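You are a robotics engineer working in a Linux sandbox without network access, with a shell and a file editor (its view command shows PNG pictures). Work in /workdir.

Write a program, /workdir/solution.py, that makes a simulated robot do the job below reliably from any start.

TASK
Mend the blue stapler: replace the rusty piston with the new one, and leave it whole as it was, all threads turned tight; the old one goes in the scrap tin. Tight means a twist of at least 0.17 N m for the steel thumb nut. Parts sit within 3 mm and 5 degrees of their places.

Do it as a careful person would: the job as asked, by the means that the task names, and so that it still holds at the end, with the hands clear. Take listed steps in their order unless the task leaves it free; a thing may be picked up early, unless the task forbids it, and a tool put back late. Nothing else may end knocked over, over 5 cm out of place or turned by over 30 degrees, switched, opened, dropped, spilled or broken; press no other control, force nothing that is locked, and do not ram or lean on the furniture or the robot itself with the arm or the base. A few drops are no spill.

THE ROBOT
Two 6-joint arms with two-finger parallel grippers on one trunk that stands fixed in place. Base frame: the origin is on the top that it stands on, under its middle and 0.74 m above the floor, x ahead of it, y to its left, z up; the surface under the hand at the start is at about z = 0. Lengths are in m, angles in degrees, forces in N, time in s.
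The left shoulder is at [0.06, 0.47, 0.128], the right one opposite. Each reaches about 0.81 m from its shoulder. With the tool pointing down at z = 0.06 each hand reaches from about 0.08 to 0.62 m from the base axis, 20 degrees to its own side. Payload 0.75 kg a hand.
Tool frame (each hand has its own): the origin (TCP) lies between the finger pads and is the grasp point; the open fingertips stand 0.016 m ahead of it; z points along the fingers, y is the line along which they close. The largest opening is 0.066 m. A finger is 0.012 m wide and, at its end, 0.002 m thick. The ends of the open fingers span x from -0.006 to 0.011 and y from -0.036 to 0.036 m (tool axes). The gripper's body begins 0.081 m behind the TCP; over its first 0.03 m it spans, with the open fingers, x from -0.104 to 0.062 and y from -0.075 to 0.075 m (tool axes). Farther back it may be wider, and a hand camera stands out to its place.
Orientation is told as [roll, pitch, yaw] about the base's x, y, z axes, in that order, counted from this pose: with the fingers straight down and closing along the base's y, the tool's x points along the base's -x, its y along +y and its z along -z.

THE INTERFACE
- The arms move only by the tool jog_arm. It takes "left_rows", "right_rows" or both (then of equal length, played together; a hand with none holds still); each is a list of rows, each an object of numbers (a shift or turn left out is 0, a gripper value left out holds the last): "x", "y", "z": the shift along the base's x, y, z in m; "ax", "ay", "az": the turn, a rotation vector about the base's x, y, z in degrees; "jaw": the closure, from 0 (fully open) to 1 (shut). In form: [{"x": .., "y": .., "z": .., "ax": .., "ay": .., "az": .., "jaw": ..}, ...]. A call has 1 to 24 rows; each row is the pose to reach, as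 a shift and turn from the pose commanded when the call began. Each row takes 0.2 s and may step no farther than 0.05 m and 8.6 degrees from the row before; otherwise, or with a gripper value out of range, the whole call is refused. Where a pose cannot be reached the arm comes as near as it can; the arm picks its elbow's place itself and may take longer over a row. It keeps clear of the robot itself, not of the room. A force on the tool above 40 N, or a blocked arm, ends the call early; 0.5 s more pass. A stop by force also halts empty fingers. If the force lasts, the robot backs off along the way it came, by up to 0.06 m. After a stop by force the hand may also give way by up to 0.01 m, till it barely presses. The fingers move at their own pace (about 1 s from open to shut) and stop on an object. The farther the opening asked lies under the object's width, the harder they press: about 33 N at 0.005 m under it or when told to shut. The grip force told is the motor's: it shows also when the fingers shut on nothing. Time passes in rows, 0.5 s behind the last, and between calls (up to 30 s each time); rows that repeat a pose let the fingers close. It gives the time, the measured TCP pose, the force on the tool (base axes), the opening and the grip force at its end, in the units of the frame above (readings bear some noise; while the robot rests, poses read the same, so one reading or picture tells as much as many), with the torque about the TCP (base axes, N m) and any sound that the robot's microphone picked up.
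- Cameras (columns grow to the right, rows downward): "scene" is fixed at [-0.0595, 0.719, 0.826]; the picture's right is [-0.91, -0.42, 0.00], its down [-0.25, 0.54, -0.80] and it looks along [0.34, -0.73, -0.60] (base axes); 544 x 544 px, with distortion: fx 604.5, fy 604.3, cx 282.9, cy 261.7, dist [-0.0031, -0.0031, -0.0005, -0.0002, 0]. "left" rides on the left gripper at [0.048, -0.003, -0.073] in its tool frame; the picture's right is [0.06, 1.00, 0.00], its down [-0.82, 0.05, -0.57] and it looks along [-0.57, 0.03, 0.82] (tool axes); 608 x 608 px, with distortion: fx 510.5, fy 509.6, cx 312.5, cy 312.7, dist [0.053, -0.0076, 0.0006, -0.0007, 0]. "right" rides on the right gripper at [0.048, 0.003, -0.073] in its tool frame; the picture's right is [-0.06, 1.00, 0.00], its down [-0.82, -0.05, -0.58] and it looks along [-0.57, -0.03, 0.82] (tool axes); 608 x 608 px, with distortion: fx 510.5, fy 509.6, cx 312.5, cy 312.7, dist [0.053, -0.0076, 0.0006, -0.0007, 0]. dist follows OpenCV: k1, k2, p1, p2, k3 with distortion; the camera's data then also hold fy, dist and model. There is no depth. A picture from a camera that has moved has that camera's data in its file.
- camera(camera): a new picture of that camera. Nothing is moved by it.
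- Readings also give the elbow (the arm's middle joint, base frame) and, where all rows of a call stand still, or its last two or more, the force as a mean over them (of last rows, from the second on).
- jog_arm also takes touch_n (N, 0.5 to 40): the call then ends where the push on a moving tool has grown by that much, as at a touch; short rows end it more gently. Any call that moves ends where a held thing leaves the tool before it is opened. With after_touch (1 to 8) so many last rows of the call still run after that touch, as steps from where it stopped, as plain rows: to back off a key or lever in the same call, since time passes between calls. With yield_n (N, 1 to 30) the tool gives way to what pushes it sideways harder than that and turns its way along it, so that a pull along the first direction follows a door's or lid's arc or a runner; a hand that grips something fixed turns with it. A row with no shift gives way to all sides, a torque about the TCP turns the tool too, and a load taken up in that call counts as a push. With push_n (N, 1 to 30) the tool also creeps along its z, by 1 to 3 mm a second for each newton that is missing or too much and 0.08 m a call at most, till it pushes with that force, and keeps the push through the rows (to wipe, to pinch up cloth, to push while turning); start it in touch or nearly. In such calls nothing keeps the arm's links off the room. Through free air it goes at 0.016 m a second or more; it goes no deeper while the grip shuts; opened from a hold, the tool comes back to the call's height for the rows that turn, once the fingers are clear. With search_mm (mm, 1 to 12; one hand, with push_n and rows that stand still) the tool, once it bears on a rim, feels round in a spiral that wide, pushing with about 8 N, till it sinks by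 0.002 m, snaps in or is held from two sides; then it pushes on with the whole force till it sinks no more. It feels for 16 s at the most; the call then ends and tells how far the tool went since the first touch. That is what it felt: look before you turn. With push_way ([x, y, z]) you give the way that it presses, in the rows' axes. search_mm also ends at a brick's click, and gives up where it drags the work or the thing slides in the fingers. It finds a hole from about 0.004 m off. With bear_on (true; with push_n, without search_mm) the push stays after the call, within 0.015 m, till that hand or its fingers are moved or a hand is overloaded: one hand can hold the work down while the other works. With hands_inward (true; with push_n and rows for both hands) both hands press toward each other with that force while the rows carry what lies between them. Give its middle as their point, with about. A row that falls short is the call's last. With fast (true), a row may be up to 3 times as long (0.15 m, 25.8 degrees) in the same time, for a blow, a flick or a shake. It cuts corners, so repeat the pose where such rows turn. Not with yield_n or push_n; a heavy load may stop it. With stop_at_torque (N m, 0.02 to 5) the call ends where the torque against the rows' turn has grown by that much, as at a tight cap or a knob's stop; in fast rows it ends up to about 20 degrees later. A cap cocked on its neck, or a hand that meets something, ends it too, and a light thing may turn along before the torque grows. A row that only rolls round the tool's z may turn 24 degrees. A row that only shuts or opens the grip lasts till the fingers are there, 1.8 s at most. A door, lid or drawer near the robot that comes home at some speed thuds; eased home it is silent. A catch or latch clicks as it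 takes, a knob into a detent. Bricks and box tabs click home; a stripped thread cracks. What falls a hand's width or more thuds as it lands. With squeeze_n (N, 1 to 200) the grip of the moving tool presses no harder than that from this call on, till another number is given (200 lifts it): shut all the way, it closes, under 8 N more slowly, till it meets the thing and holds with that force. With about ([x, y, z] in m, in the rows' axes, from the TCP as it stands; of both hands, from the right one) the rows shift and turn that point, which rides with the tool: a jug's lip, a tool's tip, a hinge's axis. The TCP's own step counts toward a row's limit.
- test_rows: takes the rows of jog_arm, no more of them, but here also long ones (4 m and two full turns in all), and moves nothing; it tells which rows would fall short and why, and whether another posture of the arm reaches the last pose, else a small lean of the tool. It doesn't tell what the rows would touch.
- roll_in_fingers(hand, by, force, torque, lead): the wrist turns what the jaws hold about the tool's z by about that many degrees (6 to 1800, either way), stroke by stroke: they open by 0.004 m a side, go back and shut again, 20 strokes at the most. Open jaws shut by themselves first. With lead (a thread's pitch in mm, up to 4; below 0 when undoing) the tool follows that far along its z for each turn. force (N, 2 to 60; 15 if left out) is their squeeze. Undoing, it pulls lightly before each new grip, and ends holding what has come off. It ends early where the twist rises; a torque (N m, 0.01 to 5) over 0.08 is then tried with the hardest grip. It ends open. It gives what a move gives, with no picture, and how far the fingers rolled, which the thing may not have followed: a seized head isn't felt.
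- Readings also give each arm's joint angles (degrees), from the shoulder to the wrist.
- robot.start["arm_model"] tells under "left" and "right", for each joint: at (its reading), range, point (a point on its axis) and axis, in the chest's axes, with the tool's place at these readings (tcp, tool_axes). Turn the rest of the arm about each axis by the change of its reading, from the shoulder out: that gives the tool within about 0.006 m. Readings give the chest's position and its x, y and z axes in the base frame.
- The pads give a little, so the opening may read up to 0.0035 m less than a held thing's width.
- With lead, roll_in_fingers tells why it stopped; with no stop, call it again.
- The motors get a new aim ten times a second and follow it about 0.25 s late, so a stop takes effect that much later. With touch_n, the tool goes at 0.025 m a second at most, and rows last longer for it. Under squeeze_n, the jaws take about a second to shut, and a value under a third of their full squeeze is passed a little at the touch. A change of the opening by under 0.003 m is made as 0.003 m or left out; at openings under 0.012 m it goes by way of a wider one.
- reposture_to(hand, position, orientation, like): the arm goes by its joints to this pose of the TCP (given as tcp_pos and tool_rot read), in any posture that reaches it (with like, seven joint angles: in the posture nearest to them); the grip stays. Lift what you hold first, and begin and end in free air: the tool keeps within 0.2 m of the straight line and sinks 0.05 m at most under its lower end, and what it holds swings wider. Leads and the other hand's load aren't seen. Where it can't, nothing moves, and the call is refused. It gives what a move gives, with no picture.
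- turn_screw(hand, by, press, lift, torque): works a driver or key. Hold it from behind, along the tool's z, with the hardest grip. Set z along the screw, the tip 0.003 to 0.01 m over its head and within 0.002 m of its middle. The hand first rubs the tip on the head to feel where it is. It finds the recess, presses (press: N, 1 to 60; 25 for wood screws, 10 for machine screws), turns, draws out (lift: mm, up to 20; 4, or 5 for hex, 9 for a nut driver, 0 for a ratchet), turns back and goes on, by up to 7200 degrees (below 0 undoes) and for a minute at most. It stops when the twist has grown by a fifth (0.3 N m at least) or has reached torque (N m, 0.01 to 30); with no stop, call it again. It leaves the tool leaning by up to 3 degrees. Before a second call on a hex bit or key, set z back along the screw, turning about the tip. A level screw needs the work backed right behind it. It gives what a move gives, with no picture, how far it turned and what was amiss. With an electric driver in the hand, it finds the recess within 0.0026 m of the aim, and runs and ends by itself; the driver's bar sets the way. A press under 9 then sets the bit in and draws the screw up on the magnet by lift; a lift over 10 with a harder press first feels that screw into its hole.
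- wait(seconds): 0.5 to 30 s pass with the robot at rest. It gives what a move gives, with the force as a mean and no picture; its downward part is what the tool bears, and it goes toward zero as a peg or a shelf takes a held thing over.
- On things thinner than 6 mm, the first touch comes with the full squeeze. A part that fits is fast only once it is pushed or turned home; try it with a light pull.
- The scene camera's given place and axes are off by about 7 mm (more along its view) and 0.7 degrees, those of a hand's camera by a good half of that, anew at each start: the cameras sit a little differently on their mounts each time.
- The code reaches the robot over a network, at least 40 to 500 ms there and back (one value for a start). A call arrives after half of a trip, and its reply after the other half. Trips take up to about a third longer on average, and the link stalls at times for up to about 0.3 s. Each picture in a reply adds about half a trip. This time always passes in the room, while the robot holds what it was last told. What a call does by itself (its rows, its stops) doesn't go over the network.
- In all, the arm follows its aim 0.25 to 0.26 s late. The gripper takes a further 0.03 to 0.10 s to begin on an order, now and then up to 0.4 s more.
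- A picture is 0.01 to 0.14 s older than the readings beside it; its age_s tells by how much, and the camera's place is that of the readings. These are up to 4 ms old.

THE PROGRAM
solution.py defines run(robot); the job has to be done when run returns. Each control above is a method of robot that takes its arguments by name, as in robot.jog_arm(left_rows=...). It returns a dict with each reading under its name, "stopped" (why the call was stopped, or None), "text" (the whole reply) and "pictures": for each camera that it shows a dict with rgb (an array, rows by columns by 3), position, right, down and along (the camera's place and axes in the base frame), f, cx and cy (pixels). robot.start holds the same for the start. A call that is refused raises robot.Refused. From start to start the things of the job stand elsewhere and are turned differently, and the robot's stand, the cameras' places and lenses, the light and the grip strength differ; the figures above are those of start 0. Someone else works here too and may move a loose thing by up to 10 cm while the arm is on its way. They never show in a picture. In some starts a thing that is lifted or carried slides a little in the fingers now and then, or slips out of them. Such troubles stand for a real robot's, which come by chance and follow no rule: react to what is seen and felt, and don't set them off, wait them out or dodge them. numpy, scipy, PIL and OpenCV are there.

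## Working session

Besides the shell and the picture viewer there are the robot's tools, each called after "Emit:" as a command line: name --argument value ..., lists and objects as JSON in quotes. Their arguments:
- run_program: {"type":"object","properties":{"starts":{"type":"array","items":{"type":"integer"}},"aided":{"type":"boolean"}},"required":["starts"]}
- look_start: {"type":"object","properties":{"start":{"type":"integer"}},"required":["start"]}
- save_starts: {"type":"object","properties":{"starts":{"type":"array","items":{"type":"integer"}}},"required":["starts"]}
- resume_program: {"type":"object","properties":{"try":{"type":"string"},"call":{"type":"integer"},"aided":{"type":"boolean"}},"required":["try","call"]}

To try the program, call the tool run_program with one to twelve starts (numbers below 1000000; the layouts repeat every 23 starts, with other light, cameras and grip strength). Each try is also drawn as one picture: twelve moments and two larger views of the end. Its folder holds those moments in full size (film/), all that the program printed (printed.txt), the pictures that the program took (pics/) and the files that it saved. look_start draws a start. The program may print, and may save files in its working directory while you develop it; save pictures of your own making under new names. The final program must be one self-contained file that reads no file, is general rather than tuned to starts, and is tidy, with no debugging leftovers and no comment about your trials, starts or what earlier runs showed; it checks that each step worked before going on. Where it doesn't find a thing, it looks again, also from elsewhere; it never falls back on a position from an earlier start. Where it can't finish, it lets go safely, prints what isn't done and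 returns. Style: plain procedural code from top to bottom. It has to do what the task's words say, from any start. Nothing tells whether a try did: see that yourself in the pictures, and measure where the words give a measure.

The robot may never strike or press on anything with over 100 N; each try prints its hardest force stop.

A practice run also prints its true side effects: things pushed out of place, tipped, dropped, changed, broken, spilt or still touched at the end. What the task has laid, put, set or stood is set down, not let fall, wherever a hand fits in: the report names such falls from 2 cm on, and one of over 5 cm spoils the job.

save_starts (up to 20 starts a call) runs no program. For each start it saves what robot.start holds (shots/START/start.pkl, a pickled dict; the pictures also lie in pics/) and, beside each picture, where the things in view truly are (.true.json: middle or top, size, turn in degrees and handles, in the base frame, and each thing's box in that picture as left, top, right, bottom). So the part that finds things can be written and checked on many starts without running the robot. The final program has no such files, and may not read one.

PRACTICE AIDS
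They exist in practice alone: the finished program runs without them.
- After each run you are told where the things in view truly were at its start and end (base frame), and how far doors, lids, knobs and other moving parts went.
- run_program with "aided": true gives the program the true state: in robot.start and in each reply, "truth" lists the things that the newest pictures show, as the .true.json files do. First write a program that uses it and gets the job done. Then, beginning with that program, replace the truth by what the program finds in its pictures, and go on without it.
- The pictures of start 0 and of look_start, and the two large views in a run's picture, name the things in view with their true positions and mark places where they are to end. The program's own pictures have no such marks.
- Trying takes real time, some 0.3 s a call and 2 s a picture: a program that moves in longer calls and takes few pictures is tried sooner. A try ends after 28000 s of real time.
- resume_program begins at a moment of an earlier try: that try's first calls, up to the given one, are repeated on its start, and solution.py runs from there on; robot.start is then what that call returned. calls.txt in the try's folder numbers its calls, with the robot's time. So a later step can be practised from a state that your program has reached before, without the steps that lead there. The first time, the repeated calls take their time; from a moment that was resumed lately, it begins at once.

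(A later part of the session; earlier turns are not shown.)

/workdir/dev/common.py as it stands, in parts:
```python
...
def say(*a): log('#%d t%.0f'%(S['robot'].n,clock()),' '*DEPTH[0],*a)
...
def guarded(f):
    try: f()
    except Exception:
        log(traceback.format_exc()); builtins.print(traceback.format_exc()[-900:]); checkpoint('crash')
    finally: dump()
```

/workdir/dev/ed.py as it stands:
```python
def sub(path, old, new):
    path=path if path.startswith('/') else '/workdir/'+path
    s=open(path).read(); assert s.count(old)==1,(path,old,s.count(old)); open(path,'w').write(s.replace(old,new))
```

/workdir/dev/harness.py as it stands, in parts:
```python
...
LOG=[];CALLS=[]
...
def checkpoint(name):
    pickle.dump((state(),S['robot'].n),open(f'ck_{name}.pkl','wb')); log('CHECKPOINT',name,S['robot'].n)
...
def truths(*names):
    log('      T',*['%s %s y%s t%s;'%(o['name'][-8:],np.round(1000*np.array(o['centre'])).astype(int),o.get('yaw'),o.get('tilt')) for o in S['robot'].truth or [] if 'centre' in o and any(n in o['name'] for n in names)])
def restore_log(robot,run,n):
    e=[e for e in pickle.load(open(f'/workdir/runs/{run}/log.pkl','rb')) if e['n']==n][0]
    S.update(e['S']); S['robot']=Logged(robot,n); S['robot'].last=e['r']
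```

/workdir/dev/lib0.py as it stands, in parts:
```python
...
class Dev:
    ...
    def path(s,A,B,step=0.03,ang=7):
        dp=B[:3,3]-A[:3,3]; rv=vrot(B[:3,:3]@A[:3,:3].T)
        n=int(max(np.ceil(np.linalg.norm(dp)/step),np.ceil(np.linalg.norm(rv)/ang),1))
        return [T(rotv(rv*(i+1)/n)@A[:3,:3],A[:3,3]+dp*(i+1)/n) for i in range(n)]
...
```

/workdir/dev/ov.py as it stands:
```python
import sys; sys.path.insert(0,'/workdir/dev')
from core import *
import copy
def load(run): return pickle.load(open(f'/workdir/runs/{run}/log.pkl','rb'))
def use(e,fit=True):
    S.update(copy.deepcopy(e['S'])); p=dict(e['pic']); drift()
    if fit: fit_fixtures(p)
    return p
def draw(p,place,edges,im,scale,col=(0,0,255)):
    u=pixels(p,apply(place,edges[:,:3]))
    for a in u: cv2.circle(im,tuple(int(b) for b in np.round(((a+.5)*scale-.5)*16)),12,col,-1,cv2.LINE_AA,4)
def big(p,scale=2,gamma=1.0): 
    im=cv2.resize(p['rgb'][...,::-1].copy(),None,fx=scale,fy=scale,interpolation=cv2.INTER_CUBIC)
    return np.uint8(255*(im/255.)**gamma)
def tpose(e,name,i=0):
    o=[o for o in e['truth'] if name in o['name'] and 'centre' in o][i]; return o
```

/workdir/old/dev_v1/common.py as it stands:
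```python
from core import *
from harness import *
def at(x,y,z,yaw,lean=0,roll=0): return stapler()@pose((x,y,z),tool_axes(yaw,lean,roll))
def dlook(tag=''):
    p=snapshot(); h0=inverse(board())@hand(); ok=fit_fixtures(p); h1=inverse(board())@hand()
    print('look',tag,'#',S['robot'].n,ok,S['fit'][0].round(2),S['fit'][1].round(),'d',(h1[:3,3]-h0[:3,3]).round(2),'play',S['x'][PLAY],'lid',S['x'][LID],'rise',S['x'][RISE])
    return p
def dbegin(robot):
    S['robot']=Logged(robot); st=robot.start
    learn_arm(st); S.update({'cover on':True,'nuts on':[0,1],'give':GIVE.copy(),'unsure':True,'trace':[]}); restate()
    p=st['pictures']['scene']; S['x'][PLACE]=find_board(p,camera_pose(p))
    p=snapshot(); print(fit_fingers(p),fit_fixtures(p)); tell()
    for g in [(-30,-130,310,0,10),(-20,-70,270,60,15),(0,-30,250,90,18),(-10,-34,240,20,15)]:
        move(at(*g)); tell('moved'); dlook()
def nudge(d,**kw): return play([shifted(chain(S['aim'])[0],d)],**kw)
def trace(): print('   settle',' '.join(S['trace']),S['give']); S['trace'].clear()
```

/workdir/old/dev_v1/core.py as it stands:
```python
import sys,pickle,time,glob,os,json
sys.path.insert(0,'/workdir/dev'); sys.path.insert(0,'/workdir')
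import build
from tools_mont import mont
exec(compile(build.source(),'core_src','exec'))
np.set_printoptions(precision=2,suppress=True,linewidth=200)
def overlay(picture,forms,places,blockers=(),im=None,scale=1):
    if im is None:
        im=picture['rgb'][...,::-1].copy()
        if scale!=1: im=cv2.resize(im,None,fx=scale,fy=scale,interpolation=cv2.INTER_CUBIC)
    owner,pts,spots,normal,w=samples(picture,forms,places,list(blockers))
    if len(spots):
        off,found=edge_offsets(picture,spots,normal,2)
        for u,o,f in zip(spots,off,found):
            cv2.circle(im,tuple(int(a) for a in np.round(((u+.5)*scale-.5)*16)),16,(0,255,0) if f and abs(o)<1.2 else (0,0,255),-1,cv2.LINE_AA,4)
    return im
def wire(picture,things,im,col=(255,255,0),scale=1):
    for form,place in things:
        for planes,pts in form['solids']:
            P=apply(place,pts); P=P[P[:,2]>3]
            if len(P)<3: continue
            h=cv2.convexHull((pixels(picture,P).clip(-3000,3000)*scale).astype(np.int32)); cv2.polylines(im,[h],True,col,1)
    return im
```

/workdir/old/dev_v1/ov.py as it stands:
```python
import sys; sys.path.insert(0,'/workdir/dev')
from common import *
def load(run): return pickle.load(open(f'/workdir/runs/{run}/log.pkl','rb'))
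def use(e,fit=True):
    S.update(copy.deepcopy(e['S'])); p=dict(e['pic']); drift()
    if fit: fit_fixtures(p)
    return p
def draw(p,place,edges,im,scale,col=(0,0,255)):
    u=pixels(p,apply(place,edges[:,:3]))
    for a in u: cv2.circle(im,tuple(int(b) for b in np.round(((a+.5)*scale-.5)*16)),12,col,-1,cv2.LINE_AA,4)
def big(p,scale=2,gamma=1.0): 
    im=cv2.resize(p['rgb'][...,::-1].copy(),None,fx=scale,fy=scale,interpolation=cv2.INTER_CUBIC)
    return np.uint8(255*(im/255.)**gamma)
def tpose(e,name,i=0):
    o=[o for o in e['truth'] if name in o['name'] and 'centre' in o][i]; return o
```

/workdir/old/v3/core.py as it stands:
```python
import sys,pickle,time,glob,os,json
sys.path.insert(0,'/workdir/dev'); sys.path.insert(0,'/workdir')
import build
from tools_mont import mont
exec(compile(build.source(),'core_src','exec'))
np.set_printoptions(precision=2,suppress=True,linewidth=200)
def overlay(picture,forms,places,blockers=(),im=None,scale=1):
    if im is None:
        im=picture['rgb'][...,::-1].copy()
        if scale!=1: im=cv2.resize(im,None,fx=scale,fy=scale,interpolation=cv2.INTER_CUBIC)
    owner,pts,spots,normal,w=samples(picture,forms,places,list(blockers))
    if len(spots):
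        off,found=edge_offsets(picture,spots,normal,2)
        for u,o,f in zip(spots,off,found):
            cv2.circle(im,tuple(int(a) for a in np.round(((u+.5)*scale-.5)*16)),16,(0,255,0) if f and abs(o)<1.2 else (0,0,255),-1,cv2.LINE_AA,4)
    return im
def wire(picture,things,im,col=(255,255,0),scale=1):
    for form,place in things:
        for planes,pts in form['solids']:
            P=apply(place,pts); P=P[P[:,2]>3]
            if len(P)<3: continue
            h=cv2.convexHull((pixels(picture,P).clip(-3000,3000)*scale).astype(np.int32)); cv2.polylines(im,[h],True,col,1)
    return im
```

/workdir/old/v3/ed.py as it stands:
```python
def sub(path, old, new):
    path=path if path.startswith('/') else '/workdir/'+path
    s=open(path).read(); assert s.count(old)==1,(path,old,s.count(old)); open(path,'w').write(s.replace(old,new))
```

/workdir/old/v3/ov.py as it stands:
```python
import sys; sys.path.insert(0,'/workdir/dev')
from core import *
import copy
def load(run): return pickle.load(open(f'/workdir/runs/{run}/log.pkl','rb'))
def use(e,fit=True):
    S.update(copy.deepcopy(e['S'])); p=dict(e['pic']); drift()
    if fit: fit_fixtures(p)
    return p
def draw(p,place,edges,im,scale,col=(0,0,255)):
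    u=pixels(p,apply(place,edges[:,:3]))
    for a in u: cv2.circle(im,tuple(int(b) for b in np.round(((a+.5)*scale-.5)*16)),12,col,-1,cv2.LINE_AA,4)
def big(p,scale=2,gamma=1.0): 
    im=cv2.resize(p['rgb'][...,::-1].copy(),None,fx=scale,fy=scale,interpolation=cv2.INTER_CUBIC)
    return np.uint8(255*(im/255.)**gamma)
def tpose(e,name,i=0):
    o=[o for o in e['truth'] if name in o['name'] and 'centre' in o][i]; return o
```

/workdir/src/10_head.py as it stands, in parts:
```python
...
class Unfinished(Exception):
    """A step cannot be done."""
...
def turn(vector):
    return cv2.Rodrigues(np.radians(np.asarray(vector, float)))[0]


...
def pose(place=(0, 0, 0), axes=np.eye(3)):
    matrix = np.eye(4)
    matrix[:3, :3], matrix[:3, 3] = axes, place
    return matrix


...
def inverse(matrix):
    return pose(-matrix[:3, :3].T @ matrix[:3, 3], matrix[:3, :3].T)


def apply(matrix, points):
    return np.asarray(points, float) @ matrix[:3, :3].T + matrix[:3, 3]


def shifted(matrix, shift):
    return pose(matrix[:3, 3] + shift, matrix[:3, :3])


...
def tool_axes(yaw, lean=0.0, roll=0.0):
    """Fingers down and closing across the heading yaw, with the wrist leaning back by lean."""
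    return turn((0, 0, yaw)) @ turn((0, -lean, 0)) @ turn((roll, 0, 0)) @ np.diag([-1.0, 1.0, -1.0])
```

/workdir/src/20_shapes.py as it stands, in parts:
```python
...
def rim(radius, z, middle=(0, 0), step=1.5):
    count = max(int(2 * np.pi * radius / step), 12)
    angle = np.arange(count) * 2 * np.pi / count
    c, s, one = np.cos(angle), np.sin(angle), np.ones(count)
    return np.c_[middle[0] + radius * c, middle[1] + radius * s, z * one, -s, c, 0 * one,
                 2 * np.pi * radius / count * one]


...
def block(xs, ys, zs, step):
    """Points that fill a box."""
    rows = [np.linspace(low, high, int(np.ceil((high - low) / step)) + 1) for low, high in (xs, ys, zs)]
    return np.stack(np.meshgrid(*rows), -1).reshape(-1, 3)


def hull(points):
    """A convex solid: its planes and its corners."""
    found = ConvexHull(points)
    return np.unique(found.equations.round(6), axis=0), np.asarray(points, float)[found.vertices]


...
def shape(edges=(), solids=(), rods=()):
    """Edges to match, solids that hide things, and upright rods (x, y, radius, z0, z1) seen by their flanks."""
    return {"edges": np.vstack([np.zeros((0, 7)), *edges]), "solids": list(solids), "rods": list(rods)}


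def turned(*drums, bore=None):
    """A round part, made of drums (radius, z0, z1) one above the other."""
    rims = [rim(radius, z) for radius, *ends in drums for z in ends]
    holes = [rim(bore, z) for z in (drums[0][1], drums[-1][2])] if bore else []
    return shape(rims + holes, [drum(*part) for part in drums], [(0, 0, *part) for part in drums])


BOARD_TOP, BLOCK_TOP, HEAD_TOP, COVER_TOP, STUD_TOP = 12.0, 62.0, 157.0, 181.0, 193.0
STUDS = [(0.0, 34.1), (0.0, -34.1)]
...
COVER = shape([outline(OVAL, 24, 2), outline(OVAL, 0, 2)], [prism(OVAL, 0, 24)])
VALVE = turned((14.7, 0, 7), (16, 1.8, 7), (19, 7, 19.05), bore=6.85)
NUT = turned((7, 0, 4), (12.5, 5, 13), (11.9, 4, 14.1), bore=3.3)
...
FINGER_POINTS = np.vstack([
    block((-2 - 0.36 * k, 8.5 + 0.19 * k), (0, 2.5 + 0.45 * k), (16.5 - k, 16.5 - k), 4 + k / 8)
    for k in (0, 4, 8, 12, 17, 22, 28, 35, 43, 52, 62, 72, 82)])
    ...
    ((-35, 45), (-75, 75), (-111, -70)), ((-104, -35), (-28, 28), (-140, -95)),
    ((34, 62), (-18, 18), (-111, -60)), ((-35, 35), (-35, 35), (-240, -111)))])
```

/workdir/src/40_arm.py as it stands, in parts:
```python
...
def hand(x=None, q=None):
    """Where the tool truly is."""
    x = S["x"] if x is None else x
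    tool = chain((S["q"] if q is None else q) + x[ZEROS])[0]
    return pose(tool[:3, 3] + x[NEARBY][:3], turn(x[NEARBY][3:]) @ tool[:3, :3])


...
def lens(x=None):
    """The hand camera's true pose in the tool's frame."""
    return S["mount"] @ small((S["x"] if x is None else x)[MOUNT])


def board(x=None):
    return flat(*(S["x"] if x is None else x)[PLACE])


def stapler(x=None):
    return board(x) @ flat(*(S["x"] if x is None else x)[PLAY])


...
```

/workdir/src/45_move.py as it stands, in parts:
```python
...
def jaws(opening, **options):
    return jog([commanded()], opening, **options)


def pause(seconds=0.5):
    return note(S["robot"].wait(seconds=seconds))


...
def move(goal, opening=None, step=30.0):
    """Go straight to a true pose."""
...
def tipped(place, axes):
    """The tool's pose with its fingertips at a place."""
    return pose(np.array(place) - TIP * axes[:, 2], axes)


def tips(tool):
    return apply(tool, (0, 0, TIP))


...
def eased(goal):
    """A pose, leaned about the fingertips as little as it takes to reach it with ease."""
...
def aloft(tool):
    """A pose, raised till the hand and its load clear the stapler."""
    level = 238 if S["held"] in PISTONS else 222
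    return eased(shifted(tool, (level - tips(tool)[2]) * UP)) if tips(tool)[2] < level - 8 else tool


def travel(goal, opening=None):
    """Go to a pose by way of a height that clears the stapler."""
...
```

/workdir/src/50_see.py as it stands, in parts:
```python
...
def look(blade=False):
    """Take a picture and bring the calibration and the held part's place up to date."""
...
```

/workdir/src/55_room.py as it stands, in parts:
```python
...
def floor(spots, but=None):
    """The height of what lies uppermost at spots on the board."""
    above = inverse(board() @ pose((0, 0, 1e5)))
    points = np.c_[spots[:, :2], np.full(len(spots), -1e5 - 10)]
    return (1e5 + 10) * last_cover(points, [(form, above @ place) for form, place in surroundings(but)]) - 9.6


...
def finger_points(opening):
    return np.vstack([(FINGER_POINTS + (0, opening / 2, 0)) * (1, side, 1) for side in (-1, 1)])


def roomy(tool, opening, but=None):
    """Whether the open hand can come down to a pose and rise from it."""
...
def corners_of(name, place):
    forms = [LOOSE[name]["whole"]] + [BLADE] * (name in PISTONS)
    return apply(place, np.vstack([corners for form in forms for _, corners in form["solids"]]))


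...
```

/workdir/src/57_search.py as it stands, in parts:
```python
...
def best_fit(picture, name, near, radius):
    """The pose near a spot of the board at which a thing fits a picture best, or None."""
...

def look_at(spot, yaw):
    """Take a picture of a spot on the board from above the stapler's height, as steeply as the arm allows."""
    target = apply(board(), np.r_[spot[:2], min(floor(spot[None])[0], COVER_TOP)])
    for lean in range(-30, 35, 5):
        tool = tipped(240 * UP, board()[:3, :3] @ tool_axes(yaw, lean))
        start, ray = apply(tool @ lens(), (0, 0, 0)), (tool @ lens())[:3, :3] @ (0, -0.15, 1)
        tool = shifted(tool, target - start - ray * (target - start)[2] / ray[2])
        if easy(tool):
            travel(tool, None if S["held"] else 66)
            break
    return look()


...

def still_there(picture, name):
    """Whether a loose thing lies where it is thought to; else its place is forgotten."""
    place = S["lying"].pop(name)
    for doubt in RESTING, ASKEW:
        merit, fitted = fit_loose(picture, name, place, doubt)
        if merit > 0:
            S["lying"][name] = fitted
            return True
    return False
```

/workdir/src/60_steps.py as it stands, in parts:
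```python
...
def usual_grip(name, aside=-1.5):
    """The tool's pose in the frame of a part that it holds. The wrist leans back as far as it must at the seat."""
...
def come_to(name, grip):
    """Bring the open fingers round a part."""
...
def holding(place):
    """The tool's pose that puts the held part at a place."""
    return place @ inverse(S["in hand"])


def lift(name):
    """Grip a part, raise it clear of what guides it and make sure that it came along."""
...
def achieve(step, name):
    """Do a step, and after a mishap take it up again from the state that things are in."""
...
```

View /workdir/tmp/m.png

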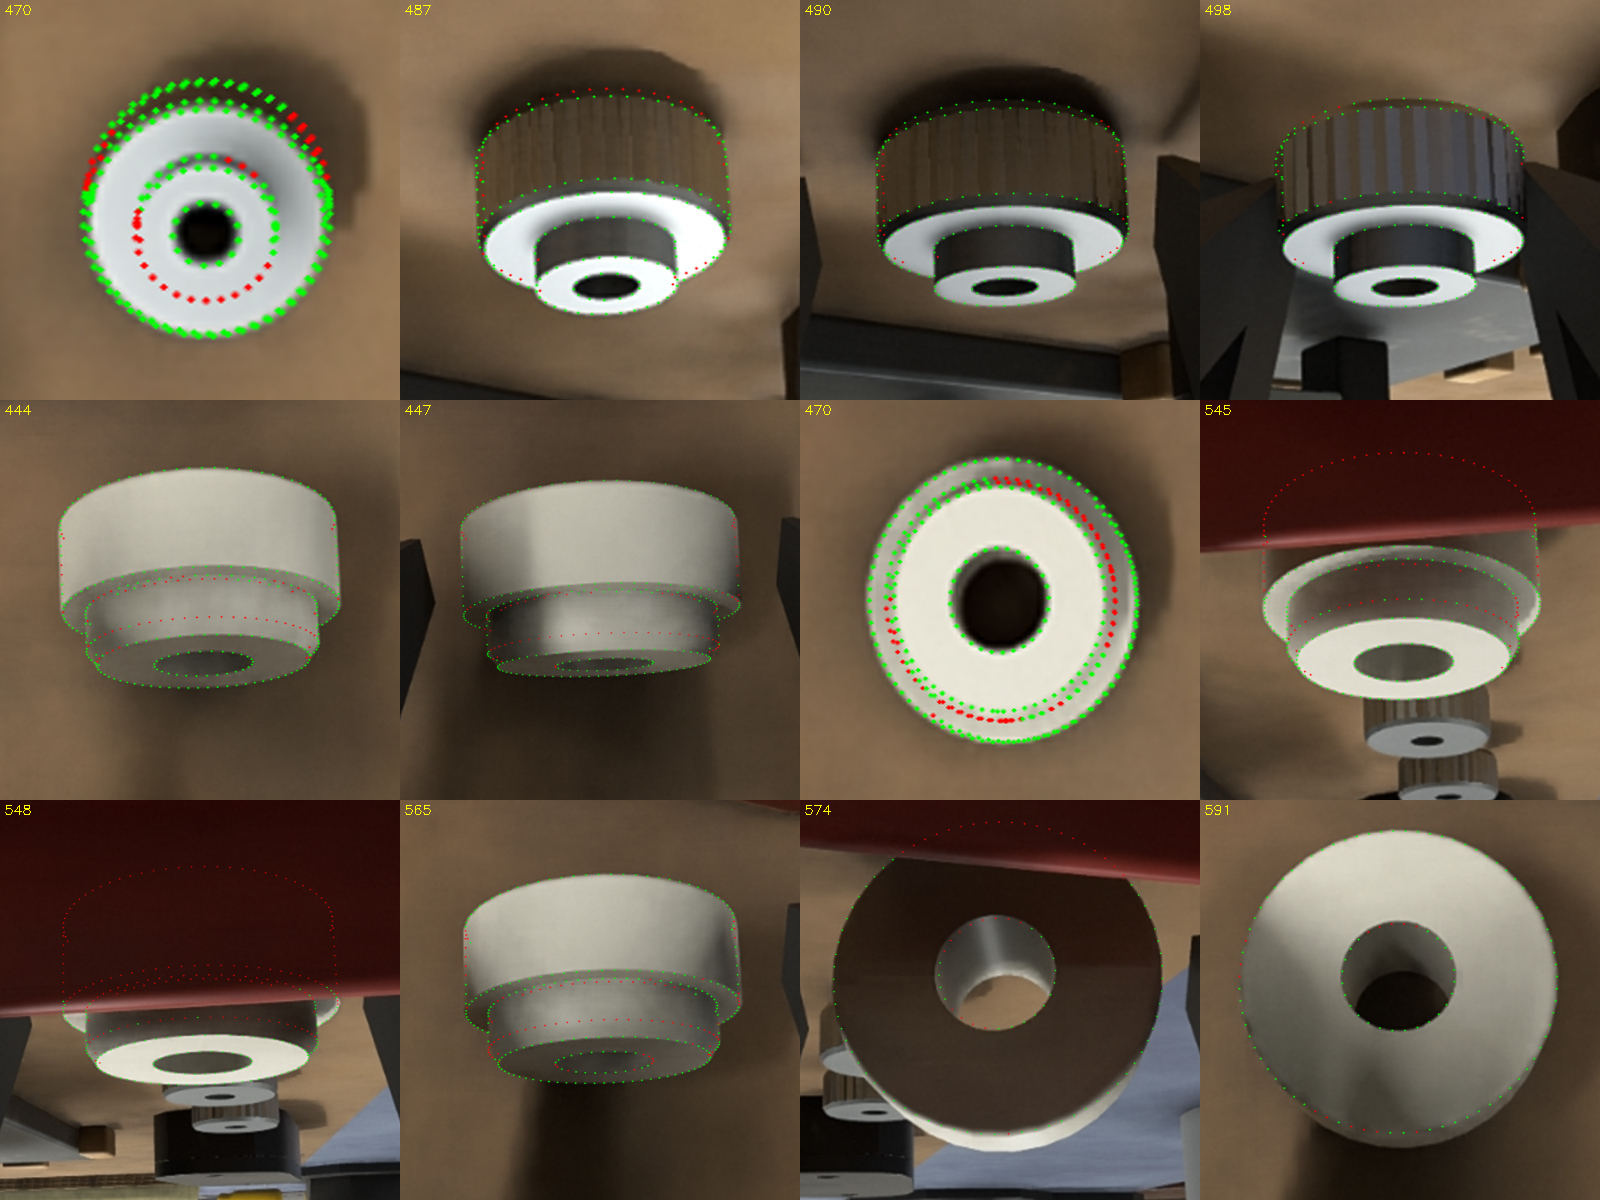

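```bash
cd /workdir; cat > /tmp/w.py <<'EOF'
import sys; sys.path.insert(0,'/workdir/dev')
from ov import *
L={e['n']:e for e in load('028_start101')}
use(L[460])
for c in pickle.load(open('/workdir/runs/028_start101/calls.pkl','rb')):
    if 458<=c['n']<=465 and 'right_joint angles' in c['r']:
        q=np.array(c['r']['right_joint angles'])[JOINTS]; h=hand(q=q); b=inverse(board())@h
        T=[(TIN,board()@S['lying']['tin'])]
        print(c['n'],c['name'],tips(b).round(1),np.degrees(b[:2,2]).round(),c['r']['right_width'],c['r']['right_force'],'gap body %.1f fingers %.1f'%(gap(apply(h,BODY_POINTS),T),gap(apply(h,finger_points(1000*c['r']['right_width'])),T)))
EOF
python3 /tmp/w.py; ls runs/028_start101/pics | head -30 | tr '\n' ' '
```

```text
458 jog_arm [-120.3 -173.8   42.9] [-8. 43.] 0.0365 [1.7, -0.5, 0.3] gap body 19.2 fingers 11.3
459 wait [-120.6 -174.2   42. ] [-8. 43.] 0.0365 [1.0, 0.3, 0.7] gap body 18.5 fingers 10.9
461 jog_arm [-118.3 -168.6   24.1] [-7. 44.] 0.0365 [-0.9, -1.0, 14.4] gap body 7.8 fingers 2.7
462 jog_arm [-118.3 -169.1   23.1] [-7. 44.] 0.0491 [1.8, 1.2, 12.4] gap body 6.8 fingers 1.7
463 jog_arm [-118.2 -169.2   50.4] [-7. 44.] 0.0496 [0.9, -0.7, -1.7] gap body 20.7 fingers 18.5
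464 wait [-118.5 -168.6   51.6] [-7. 44.] 0.0496 [2.1, -0.6, -2.4] gap body 20.6 fingers 19.5
448_right.json 448_right.png 452_right.json 452_right.png 455_right.json 455_right.png 458_right.json 458_right.png 461_right.json 461_right.png 464_right.json 464_right.png 469_right.json 469_right.png 472_right.json 472_right.png 478_right.json 478_right.png 484_right.json 484_right.png 489_right.json 489_right.png 496_right.json 496_right.png 499_right.json 499_right.png 506_right.json 506_right.png 512_right.json 512_right.png 
```

```bash
cd /workdir; python3 - <<'EOF'
import sys; sys.path.insert(0,'/workdir/dev')
from ed import sub
s=open('src/20_shapes.py').read()
a=s.index('def turned('); b=s.index('BOARD_TOP, BLOCK_TOP, HEAD')
s=s[:a]+'''def turned(*profile):
    """A round part, by the radius and height of each of its rims."""
    walls = [(a, b) for a, b in zip(profile, profile[1:]) if a[1] != b[1]]
    return shape([rim(*corner) for corner in profile],
                 [hull(np.vstack([rim(radius, z, step=radius / 2.6)[:, :3] for radius, z in wall])) for wall in walls],
                 [(0, 0, *a, b[1]) for a, b in walls if a[0] == b[0]])


'''+s[b:]
a=s.index('VALVE = turned('); b=s.index('BLADE = ')
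s=s[:a]+'''VALVE = turned((6.85, 0), (14.7, 0), (16, 7), (19, 7), (19, 19.05), (6.85, 19.05))
NUT = turned((3.3, 0), (7, 0), (7, 4), (11.9, 4), (12.5, 5), (12.5, 13), (11.9, 14.1), (3.3, 14.1))
PISTON = turned((15.5, 44.1), (15.5, 53.2), (5.9, 53.2), (5.9, 84))
'''+s[b:]
s=s.replace("block((-2 - 0.36 * k, 8.5 + 0.19 * k), (0, 2.5 + 0.45 * k),","block((-2 - 0.42 * k, 8.5 + 0.28 * k), (0, 2.5 + 0.5 * k),")
s=s.replace("((34, 62), (-18, 18), (-111, -60))","((34, 66), (-22, 22), (-111, -56))")
open('src/20_shapes.py','w').write(s)
EOF
cat > solution.py <<'EOF'
import sys; sys.path.insert(0,'/workdir/dev')
from common import *
def view(spot,yaw,height):
    spot=np.array(spot,float); target=apply(board(),np.r_[spot[:2],min(floor(spot[None])[0],COVER_TOP)])
    for level in range(height,300,30):
        for lean in sorted(range(-30,35,5),key=lambda l:abs(l+(10 if height>200 else 0))):
            tool=tipped(level*UP,board()[:3,:3]@tool_axes(yaw,lean))
            start,ray=apply(tool@lens(),(0,0,0)),(tool@lens())[:3,:3]@(0,-0.15,1)
            tool=shifted(tool,target-start-ray*(target-start)[2]/ray[2])
            if roomy(tool,66):
                travel(tool,66); look(); say('VIEW',spot,yaw,level,lean); truths('nut','valve','piston','cover'); return
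def drop(name,spot,axes,height):
    come_to(name,usual_grip(name)); lift(name)
    travel(holding(board()@pose((*spot,12+height),turn(axes)))); look()
    S['held']=None; jaws(50); pause(1); move(aloft(hand()))
def run(robot):
    def go():
        restore_log(robot,'028_start101',591); S['seen']=[]
        drop('new piston',(-110,-60),(8,0,0),25) if 0 else None
        drop('far nut',(-115,-75),(30,20,0),50)
        drop('valve',(-115,-170),(-40,10,0),50)
        drop('new piston',(-100,110),(-5,5,20),15)
        come_to('old piston',usual_grip('old piston')); lift('old piston'); move(eased(shifted(hand(),-70*stapler()[:3,0])))
        travel(holding(board()@pose((-110,-50,12+20),turn((5,3,0))))); look(); S['held']=None; jaws(50); pause(1); move(aloft(hand()))
        checkpoint('dropped')
        for spot,yaw in (((-120,-120,0),90),((-120,-120,0),60),((-100,-20,0),90),((-100,-220,0),60),((-60,-120,0),120),((-100,100,0),90),((-100,100,0),60),((-100,220,0),90),((60,-290,0),90),((100,-120,0),90),((100,100,0),90),((-220,-120,0),90)):
            view(spot,yaw,240)
        seen={}
        for e in LOG[-12:]:
            for o in e['truth']:
                if 'centre' in o and any(k in o['name'] for k in ('nut','valve','piston')):
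                    p=apply(inverse(board()),1000*np.array(o['centre'])+(6,-4,0)); seen[(o['name'],round(p[0]/10),round(p[1]/10))]=p
        for k,p in seen.items():
            for yaw in (90,30): view(p*(1,1,0),yaw,80)
    guarded(go)
EOF
```

```text
(no output)
```

Emit:
resume_program --try "028_start101" --call 591 --aided true

```text
start 101: the program ran to its end; ended at 845 s after 5 calls; force stops 0; side effects: none; picture: runs/029_start101/film.png
truly, at the start (base frame, m): new piston middle [0.36, -0.289, 0.062], turned -90.0 degrees; stapler head cover middle [0.32, -0.03, 0.169], turned -90.0 degrees; steel thumb nut middle [0.32, 0.004, 0.188], turned -90.0 degrees; steel thumb nut middle [0.32, -0.064, 0.188], turned -90.0 degrees; scrap tin top [0.225, -0.315, 0.016], turned -90.0 degrees; scrap tin middle [0.225, -0.315, 0.025], turned -90.0 degrees; clamped air stapler middle [0.32, -0.099, 0.103], turned -90.0 degrees; seat foam middle [0.48, 0.6, 0.032]; service board middle [0.3, -0.08, 0.031], turned -90.0 degrees; bare seat pad middle [0.48, 0.6, 0.008], turned -94.0 degrees; stapler leaflet middle [0.586, -0.12, 0.133], turned -90.0 degrees; staple strip middle [0.57, -0.364, 0.009], turned -88.0 degrees
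truly, at the end (base frame, m): new piston middle [0.36, -0.289, 0.062], turned -90.0 degrees; stapler head cover middle [0.201, -0.01, 0.024], turned 100.0 degrees; steel thumb nut middle [0.201, -0.126, 0.019], turned 138.0 degrees; steel thumb nut middle [0.203, -0.154, 0.019], turned 79.0 degrees; rusty piston middle [0.32, -0.031, 0.132], turned -90.0 degrees; scrap tin top [0.221, -0.316, 0.016], turned -87.0 degrees; service board middle [0.3, -0.08, 0.031], turned -90.0 degrees; clamped air stapler middle [0.32, -0.1, 0.103], turned -90.0 degrees; scrap tin middle [0.221, -0.316, 0.025], turned -87.0 degrees; stapler leaflet middle [0.586, -0.12, 0.133], turned -90.0 degrees; seat foam middle [0.48, 0.6, 0.032]; bare seat pad middle [0.48, 0.6, 0.008], turned -94.0 degrees
Traceback (most recent call last):
  File "/workdir/dev/common.py", line 64, in guarded
    try: f()
         ~^^
  File "solution.py", line 20, in go
    drop('far nut',(-115,-75),(30,20,0),50)
    ~~~~^^^^^^^^^^^^^^^^^^^^^^^^^^^^^^^^^^^
  File "solution.py", line 13, in drop
    come_to(name,usual_grip(name)); lift(name)
    ~~~~~~~^^^^^^^^^^^^^^^^^^^^^^^
  File "/workdir/dev/common.py", line 19, in g
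    try: r=f(*a,**k)
           ~^^^^^^^^
  File "core_src", line 1130, in come_to
  File "core_src", line 1122, in confirm
core.Mishap: the far nut is not where it was
```

```bash
cd /workdir; python3 - <<'EOF'
import sys; sys.path.insert(0,'/workdir/dev')
from ed import sub
s=open('src/57_search.py').read()
a=s.index('def look_at('); b=s.index('def still_there')
s=s[:a]+'''def look_at(spot, yaw, height):
    """Take a picture of a spot on the board, with the fingertips at a height or as little above it as there is room."""
    target = apply(board(), np.r_[spot[:2], min(floor(spot[None])[0], height - 60)])
    for level in np.arange(height, 340, 30):
        for lean in sorted(range(-30, 35, 5), key=abs):
            tool = tipped(level * UP, board()[:3, :3] @ tool_axes(yaw, lean))
            start, ray = apply(tool @ lens(), (0, 0, 0)), (tool @ lens())[:3, :3] @ (0, -0.15, 1)
            tool = shifted(tool, target - start - ray * (target - start)[2] / ray[2])
            if roomy(tool, 66):
                travel(tool, None if S["held"] else 66)
                return look()
    return look()


def search(name, near):
    """Look for a thing from ever farther round a spot of the board, till a closer look bears a find out."""
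    spots = sorted(block((-220, 100), (-380, 220), (0, 0), 120), key=lambda spot: np.linalg.norm((spot - near)[:2]))
    for yaw in 90, 50:
        for spot in [np.array(near), *spots]:
            place = best_fit(look_at(spot, yaw, 240), name, spot, 150)
            if place is not None:
                corners = corners_of(name, place)
                height = corners[:, 2].max() + 25 + 1.2 * np.ptp(corners, axis=0).max()
                place = best_fit(look_at(corners.mean(0), yaw - 20, height), name, corners.mean(0), 24)
            if place is not None:
                S["lying"][name] = place
                return
    raise Unfinished(f"the {name} was not found")


'''+s[b:]
open('src/57_search.py','w').write(s)
EOF
cat > solution.py <<'EOF'
import sys; sys.path.insert(0,'/workdir/dev')
from common import *
def view(spot,yaw,height):
    look_at(np.array(spot,float),yaw,height); say('VIEW',spot,yaw,height); truths('nut','valve','piston','cover')
def drop(name,spot,axes,height):
    def step(name):
        come_to(name,usual_grip(name)); lift(name)
        if name=='old piston': move(eased(shifted(hand(),-70*stapler()[:3,0])))
        travel(holding(board()@pose((*spot,12+height),turn(axes)))); look()
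        S['held']=None; jaws(50); pause(1); move(aloft(hand()))
    achieve(step,name)
def run(robot):
    def go():
        restore_log(robot,'028_start101',591); S['seen']=[]
        drop('far nut',(-115,-75),(30,20,0),50)
        drop('valve',(-115,-170),(-40,10,0),50)
        drop('new piston',(-100,110),(-5,5,20),15)
        drop('old piston',(-110,-50),(5,3,0),20)
        checkpoint('dropped')
        for spot,yaw in (((-120,-120,0),90),((-120,-120,0),50),((-100,-20,0),90),((-100,-220,0),50),((-100,100,0),90),((-100,100,0),50),((-100,220,0),90),((60,-290,0),90),((100,-120,0),90),((100,100,0),90),((-220,-120,0),90)):
            view(spot,yaw,240)
        seen={}
        for e in LOG[-11:]:
            for o in e['truth']:
                if 'centre' in o and any(k in o['name'] for k in ('nut','valve','piston')):
                    p=apply(inverse(board()),1000*np.array(o['centre'])+(6,-4,0)); seen[(o['name'],round(p[0]/10),round(p[1]/10))]=p
        for k,p in seen.items():
            for yaw in (70,30): view(p*(1,1,0),yaw,170 if 'piston' in k[0] else 90)
    guarded(go)
EOF
```

```text
(no output)
```

Emit:
resume_program --try "028_start101" --call 591 --aided true

```text
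start 101: the program ran to its end; ended at 1065 s after 173 calls; force stops 1, the hardest at 42 N; side effects: as body is still touched; picture: runs/030_start101/film.png
truly, at the start (base frame, m): new piston middle [0.36, -0.289, 0.062], turned -90.0 degrees; stapler head cover middle [0.32, -0.03, 0.169], turned -90.0 degrees; steel thumb nut middle [0.32, 0.004, 0.188], turned -90.0 degrees; steel thumb nut middle [0.32, -0.064, 0.188], turned -90.0 degrees; scrap tin top [0.225, -0.315, 0.016], turned -90.0 degrees; scrap tin middle [0.225, -0.315, 0.025], turned -90.0 degrees; clamped air stapler middle [0.32, -0.099, 0.103], turned -90.0 degrees; seat foam middle [0.48, 0.6, 0.032]; service board middle [0.3, -0.08, 0.031], turned -90.0 degrees; bare seat pad middle [0.48, 0.6, 0.008], turned -94.0 degrees; stapler leaflet middle [0.586, -0.12, 0.133], turned -90.0 degrees; staple strip middle [0.57, -0.364, 0.009], turned -88.0 degrees
truly, at the end (base frame, m): new piston middle [0.163, 0.14, 0.03], turned 172.0 degrees; head valve middle [0.206, -0.208, 0.022], turned -98.0 degrees; stapler head cover middle [0.202, -0.01, 0.024], turned 100.0 degrees; steel thumb nut middle [0.227, -0.067, 0.019], turned 117.0 degrees; steel thumb nut middle [0.204, -0.154, 0.019], turned 79.0 degrees; rusty piston middle [0.233, -0.129, 0.03], turned 145.0 degrees; scrap tin top [0.222, -0.316, 0.016], turned -87.0 degrees; clamped air stapler middle [0.322, -0.097, 0.103], turned -89.0 degrees; service board middle [0.301, -0.08, 0.031], turned -90.0 degrees; stapler leaflet middle [0.586, -0.12, 0.133], turned -90.0 degrees; scrap tin middle [0.222, -0.316, 0.025], turned -87.0 degrees; tape measure middle [0.576, 0.166, 0.033], turned -107.0 degrees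; seat foam middle [0.48, 0.6, 0.032]; bare seat pad middle [0.48, 0.6, 0.008], turned -94.0 degrees; staple box middle [0.57, -0.39, 0.014], turned -90.0 degrees
#596 Mishap: the far nut is not where it was.
Traceback (most recent call last):
  File "/workdir/dev/common.py", line 64, in guarded
    try: f()
         ~^^
  File "solution.py", line 28, in go
    for yaw in (70,30): view(p*(1,1,0),yaw,170 if 'piston' in k[0] else 90)
                        ~~~~^^^^^^^^^^^^^^^^^^^^^^^^^^^^^^^^^^^^^^^^^^^^^^^
  File "solution.py", line 4, in view
    look_at(np.array(spot,float),yaw,height); say('VIEW',spot,yaw,height); truths('nut','valve','piston','cover')
    ~~~~~~~^^^^^^^^^^^^^^^^^^^^^^^^^^^^^^^^^
  File "core_src", line 975, in look_at
  File "core_src", line 707, in travel
  File "/workdir/dev/common.py", line 19, in g
    try: r=f(*a,**k)
           ~^^^^^^^^
  File "core_src", line 625, in move
core.Mishap: the arm was stopped on its way
```

```bash
cd /workdir; grep -v " fit .*OK" runs/030_start101/trace.txt | cut -c1-220 | grep -v "< \(odd\|come\|lift\|release\|let\)\|> \(odd\|release\|lift\)" > /tmp/t.txt; sed -n '1,24p' /tmp/t.txt; echo ...; tail -32 /tmp/t.txt | grep -v "^      T" | head -20
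```

```text
#591 t837  > achieve step far nut
#591 t837   > come_to far nut 
#596 t845    fit board:1.00/14 stapl:1.00/2 FAILED play [-0.3 -0.5 -0.1] proud -0.0
#596 t845    still far nut False [ 7.3 -1.2  0.   0.   0.  -0. ] 0.09/45 [ 7.  -1.5  1.4  1.6  0.4 -0. ] 0.09/46 
      T humb nut [ 201 -126   19] y138.0 t0; humb nut [ 203 -154   19] y79.0 t0;
#596 t845   Mishap: the far nut is not where it was.
#596 t845   > let_go 
#597 t846   > search far nut 
#601 t851    best_fit far nut [-124.  -77.    0.] 150 board [-118.9  -95.9   12. ] tilt 0 axis -118 base-mid [ 207. -130.   19.]
      T humb nut [ 201 -126   19] y138.0 t0; humb nut [ 203 -154   19] y79.0 t0;
#605 t858    best_fit far nut [-119.  -96.   19.] 24 board [-118.9  -96.    12. ] tilt 0 axis 81 base-mid [ 207. -130.   19.]
      T humb nut [ 201 -126   19] y138.0 t0; humb nut [ 203 -154   19] y79.0 t0;
#605 t858   < search far nut   tips [-136.8 -133.3   74.7] lean [-1.4 -1.1] w 65.9 F [1.2, 0.3, 1.3]
#605 t858   > come_to far nut 
#610 t866    still far nut True [-0.   0.2  0.   0.  -0.   0. ] 1.00/48 board [-118.9  -95.7   12.1] tilt 0 axis -152 base-mid [ 207. -130.   19.]
      T humb nut [ 201 -126   19] y138.0 t0; humb nut [ 203 -154   19] y79.0 t0;
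#613 t869    fit board:1.00/9 FAILED play [-0.3 -0.5 -0.1] proud -0.0
#613 t869    still far nut True [ 0.1  0.2 -0.1 -0.  -0.  -0. ] 0.99/58 board [-118.8  -95.6   12. ] tilt 0 axis 127 base-mid [ 207. -129.   19.]
      T humb nut [ 201 -126   19] y138.0 t0; humb nut [ 203 -154   19] y79.0 t0;
#621 t878    settled in 8 err [0.1 0.9 0.1] give [-0.1 -1.9 -0.6  0.1 -0.  -0.4]
#622 t879    shut far nut 20  tips [-118.   -92.4   17.3] lean [-0.   4.7] w 24.1 F [-0.7, -1.4, 1.4]
#623 t881    moved foot [-119.1  -96.8   32. ] tilt [0.1 0.3] yaw -0.1 w 24.1 F [0.1, 0.4, -3.2]
#625 t882    fit board:1.00/9 stapl:0.50/4 FAILED play [-0.3 -0.5 -0.1] proud -0.0
#625 t882    held far nut [-0.6 -0.5 -0.5  0.   0.  -0.1] 1.00/58 foot [-118.5  -96.    32.9] tilt [0.  0.3] yaw -0.0 w 24.1 F [1.3, 1.2, -0.8]
...
#747 t1039  VIEW [-158.99  169.46    0.  ] 70 170
   ! 749 jog_arm 1042.6 ["right hand out of reach, approached as far as the arm can: row 5 (row 5: the arm would meet the robot's body; short by 0.007 m and 1.0 degrees)"]
#751 t1044  VIEW [-158.99  169.46    0.  ] 30 170
#755 t1050  VIEW [-114.17 -178.19    0.  ] 70 90
   ! 756 jog_arm 1052.1 ['right hand out of reach, approached as far as the arm can: row 5 (row 5: joint 5 at its end (1 is at the shoulder); short by 0.012 m and 1.0 degrees)']
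#760 t1058  VIEW [-114.17 -178.19    0.  ] 30 90
   ! 763 jog_arm 1063.2 ['stops so far: 1, the hardest at 42 N', 'stopped in row 6 (right hand): the force on the tool passed its limit at 42 N (the readings are from after the stop); the commanded pose is now the measur
   ! 764 wait 1064.8 ['stops so far: 1, the hardest at 42 N']
Traceback (most recent call last):
  File "/workdir/dev/common.py", line 64, in guarded
    try: f()
         ~^^
  File "solution.py", line 28, in go
    for yaw in (70,30): view(p*(1,1,0),yaw,170 if 'piston' in k[0] else 90)
                        ~~~~^^^^^^^^^^^^^^^^^^^^^^^^^^^^^^^^^^^^^^^^^^^^^^^
  File "solution.py", line 4, in view
    look_at(np.array(spot,float),yaw,height); say('VIEW',spot,yaw,height); truths('nut','valve','piston','cover')
    ~~~~~~~^^^^^^^^^^^^^^^^^^^^^^^^^^^^^^^^^
  File "core_src", line 975, in look_at
  File "core_src", line 707, in travel
```

View /workdir/runs/030_start101/film.png

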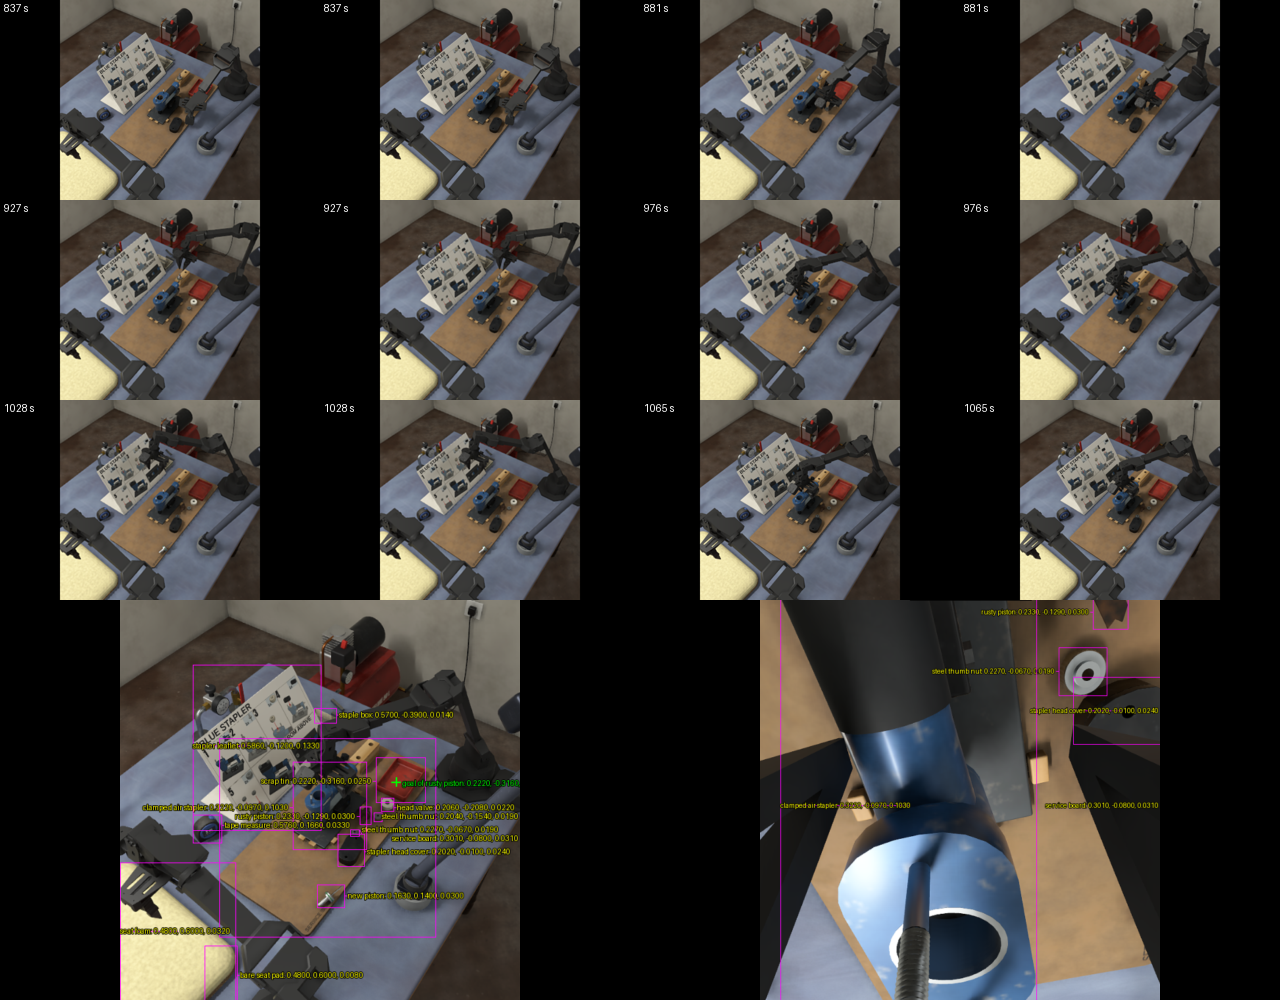

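```bash
cd /workdir; grep "^   !" runs/030_start101/trace.txt | cut -c1-330; cat > /tmp/w.py <<'EOF'
import sys; sys.path.insert(0,'/workdir/dev')
from ov import *
L={e['n']:e for e in load('030_start101')}
use(L[760])
for c in pickle.load(open('/workdir/runs/030_start101/calls.pkl','rb')):
    if 746<=c['n']<=765 and 'right_joint angles' in c['r']:
        q=np.array(c['r']['right_joint angles'])[JOINTS]; h=hand(q=q); b=inverse(board())@h
        print(c['n'],c['name'],len(c['kw'].get('right_rows',[])),tips(b).round(1),np.degrees(b[:2,2]).round(),'q',q,'aim-q',(c['aim']-q).round(1),c['r']['right_force'])
print(S['limits'])
print([(o['name'],o['centre']) for o in L[760]['truth'] if 'centre' in o])
EOF
python3 /tmp/w.py
```

```text
   ! 749 jog_arm 1042.6 ["right hand out of reach, approached as far as the arm can: row 5 (row 5: the arm would meet the robot's body; short by 0.007 m and 1.0 degrees)"]
   ! 756 jog_arm 1052.1 ['right hand out of reach, approached as far as the arm can: row 5 (row 5: joint 5 at its end (1 is at the shoulder); short by 0.012 m and 1.0 degrees)']
   ! 763 jog_arm 1063.2 ['stops so far: 1, the hardest at 42 N', 'stopped in row 6 (right hand): the force on the tool passed its limit at 42 N (the readings are from after the stop); the commanded pose is now the measured one']
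   ! 764 wait 1064.8 ['stops so far: 1, the hardest at 42 N']
746 wait 0 [-192.1   97.9  171.6] [-1.  0.] q [ 81.   44.1  29.    4.5 107.4  17. ] aim-q [-0.1 -0.2 -2.3 -0.6  0.7 -0.7] [-0.8, -7.9, -3.2]
748 jog_arm 4 [-194.8   95.7  224.1] [-1.  7.] q [ 80.9  37.6  30.8   5.4 105.   17. ] aim-q [ 0.   6.3 -4.1 -1.5  3.1 -0.7] [0.1, -0.6, -2.4]
749 jog_arm 11 [-314.7   60.   222.3] [11. 13.] q [100.5  20.7  61.1  -9.6  88.5  53.6] aim-q [-19.7  15.5 -33.8  14.5  17.4 -37.1] [-0.4, 7.1, 2.6]
750 wait 0 [-314.8   60.   222.9] [11. 13.] q [100.6  20.6  61.2  -9.8  88.4  53.7] aim-q [ 22.9   5.8  -9.6 -16.8  13.3  39.8] [-1.5, 6.7, 2.3]
752 jog_arm 14 [  -4.9 -178.2  236.9] [-11.  -8.] q [ 42.8  10.9  72.    5.8 110.7 -40.9] aim-q [ 80.7  15.5 -20.4 -32.4  -9.  134.4] [-3.1, -2.3, -1.9]
753 jog_arm 6 [   2.2 -171.2  105.6] [-10.  -7.] q [ 42.8  14.5  92.1   5.7  86.2 -41.5] aim-q [ 14.6 -35.9  14.4  -1.6   6.1  34.5] [0.2, 0.1, 1.4]
754 wait 0 [   2.2 -171.2  105.6] [-10.  -7.] q [ 42.8  14.5  92.1   5.7  86.2 -41.5] aim-q [ 14.9 -30.6  35.5  -1.8 -20.6  34.9] [0.3, 1.3, 1.0]
756 jog_arm 8 [  83.6 -143.8  192.9] [-14. -13.] q [ 39.4  39.3  36.2   2.9 125.  -57.8] aim-q [ 18.3 -55.4  91.4   1.  -59.4  51.2] [-6.1, -4.8, -3.4]
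757 jog_arm 10 [ -63.  -175.   183.8] [-11.   1.] q [45.8 -1.4 97.6 12.5 90.7  7.6] aim-q [ -3.2  11.4 -25.9  -6.3  17.3 -48.6] [3.2, 2.6, 0.6]
758 jog_arm 6 [ -60.8 -170.4   68.3] [-9.  3.] q [ 46.    4.4 113.5  13.4  67.1   5.2] aim-q [ 17.1 -24.7  -8.1  -9.4  24.8  33.5] [-5.5, -5.1, 17.4]
759 wait 0 [ -60.5 -170.1   68.3] [-9.  3.] q [ 46.    4.4 113.5  13.4  67.    5.2] aim-q [ 17.1 -19.4  13.   -9.4  -1.4  33.5] [-5.2, -5.5, 15.1]
761 jog_arm 7 [  17.4 -150.1  193. ] [-17.   3.] q [ 37.3  16.1  73.9  17.5 102.2 -11.5] aim-q [ 25.8 -31.1  52.6 -13.5 -36.6  50.2] [-4.1, -3.1, -1.7]
762 jog_arm 6 [-23.8 -51.3 195.6] [-8. -3.] q [ 54.9  25.2  57.8   8.4 104.7 -20.9] aim-q [ -9.1 -30.4  32.3   4.5  -8.8  30.5] [-3.3, -5.0, -3.6]
763 jog_arm 6 [-12.8 -49.1 129.5] [-5. -2.] q [ 54.6  24.7  71.    6.8  89.5 -22.3] aim-q [ 11.1 -20.3   6.5  -2.8   5.   23.6] [1.5, -1.2, -1.2]
764 wait 0 [-13.3 -49.1 130.1] [-5. -2.] q [ 54.6  24.7  70.9   6.9  89.7 -22.1] aim-q [ 0.  -0.   0.1 -0.  -0.2 -0.2] [0.6, -2.2, -1.8]
[[-175.  175.]
 [-104.   70.]
 [   2.  178.]
 [-175.  175.]
 [-105.  126.]
 [-175.  175.]]
[('new piston', [0.163, 0.14, 0.03]), ('head valve', [0.205, -0.208, 0.022]), ('stapler head cover', [0.201, -0.01, 0.024]), ('steel thumb nut', [0.227, -0.067, 0.019]), ('steel thumb nut', [0.203, -0.154, 0.019]), ('rusty piston', [0.232, -0.129, 0.03]), ('clamped air stapler', [0.321, -0.099, 0.103]), ('service board', [0.3, -0.08, 0.031]), ('scrap tin', [0.221, -0.316, 0.025]), ('stapler leaflet', [0.586, -0.12, 0.133]), ('staple box', [0.57, -0.39, 0.014]), ('staple strip', [0.574, -0.39, 0.009]), ('seat foam', [0.48, 0.6, 0.032]), ('staple strip', [0.578, -0.416, 0.009]), ('staple strip', [0.552, -0.468, 0.005]), ('bare seat pad', [0.48, 0.6, 0.008])]
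```

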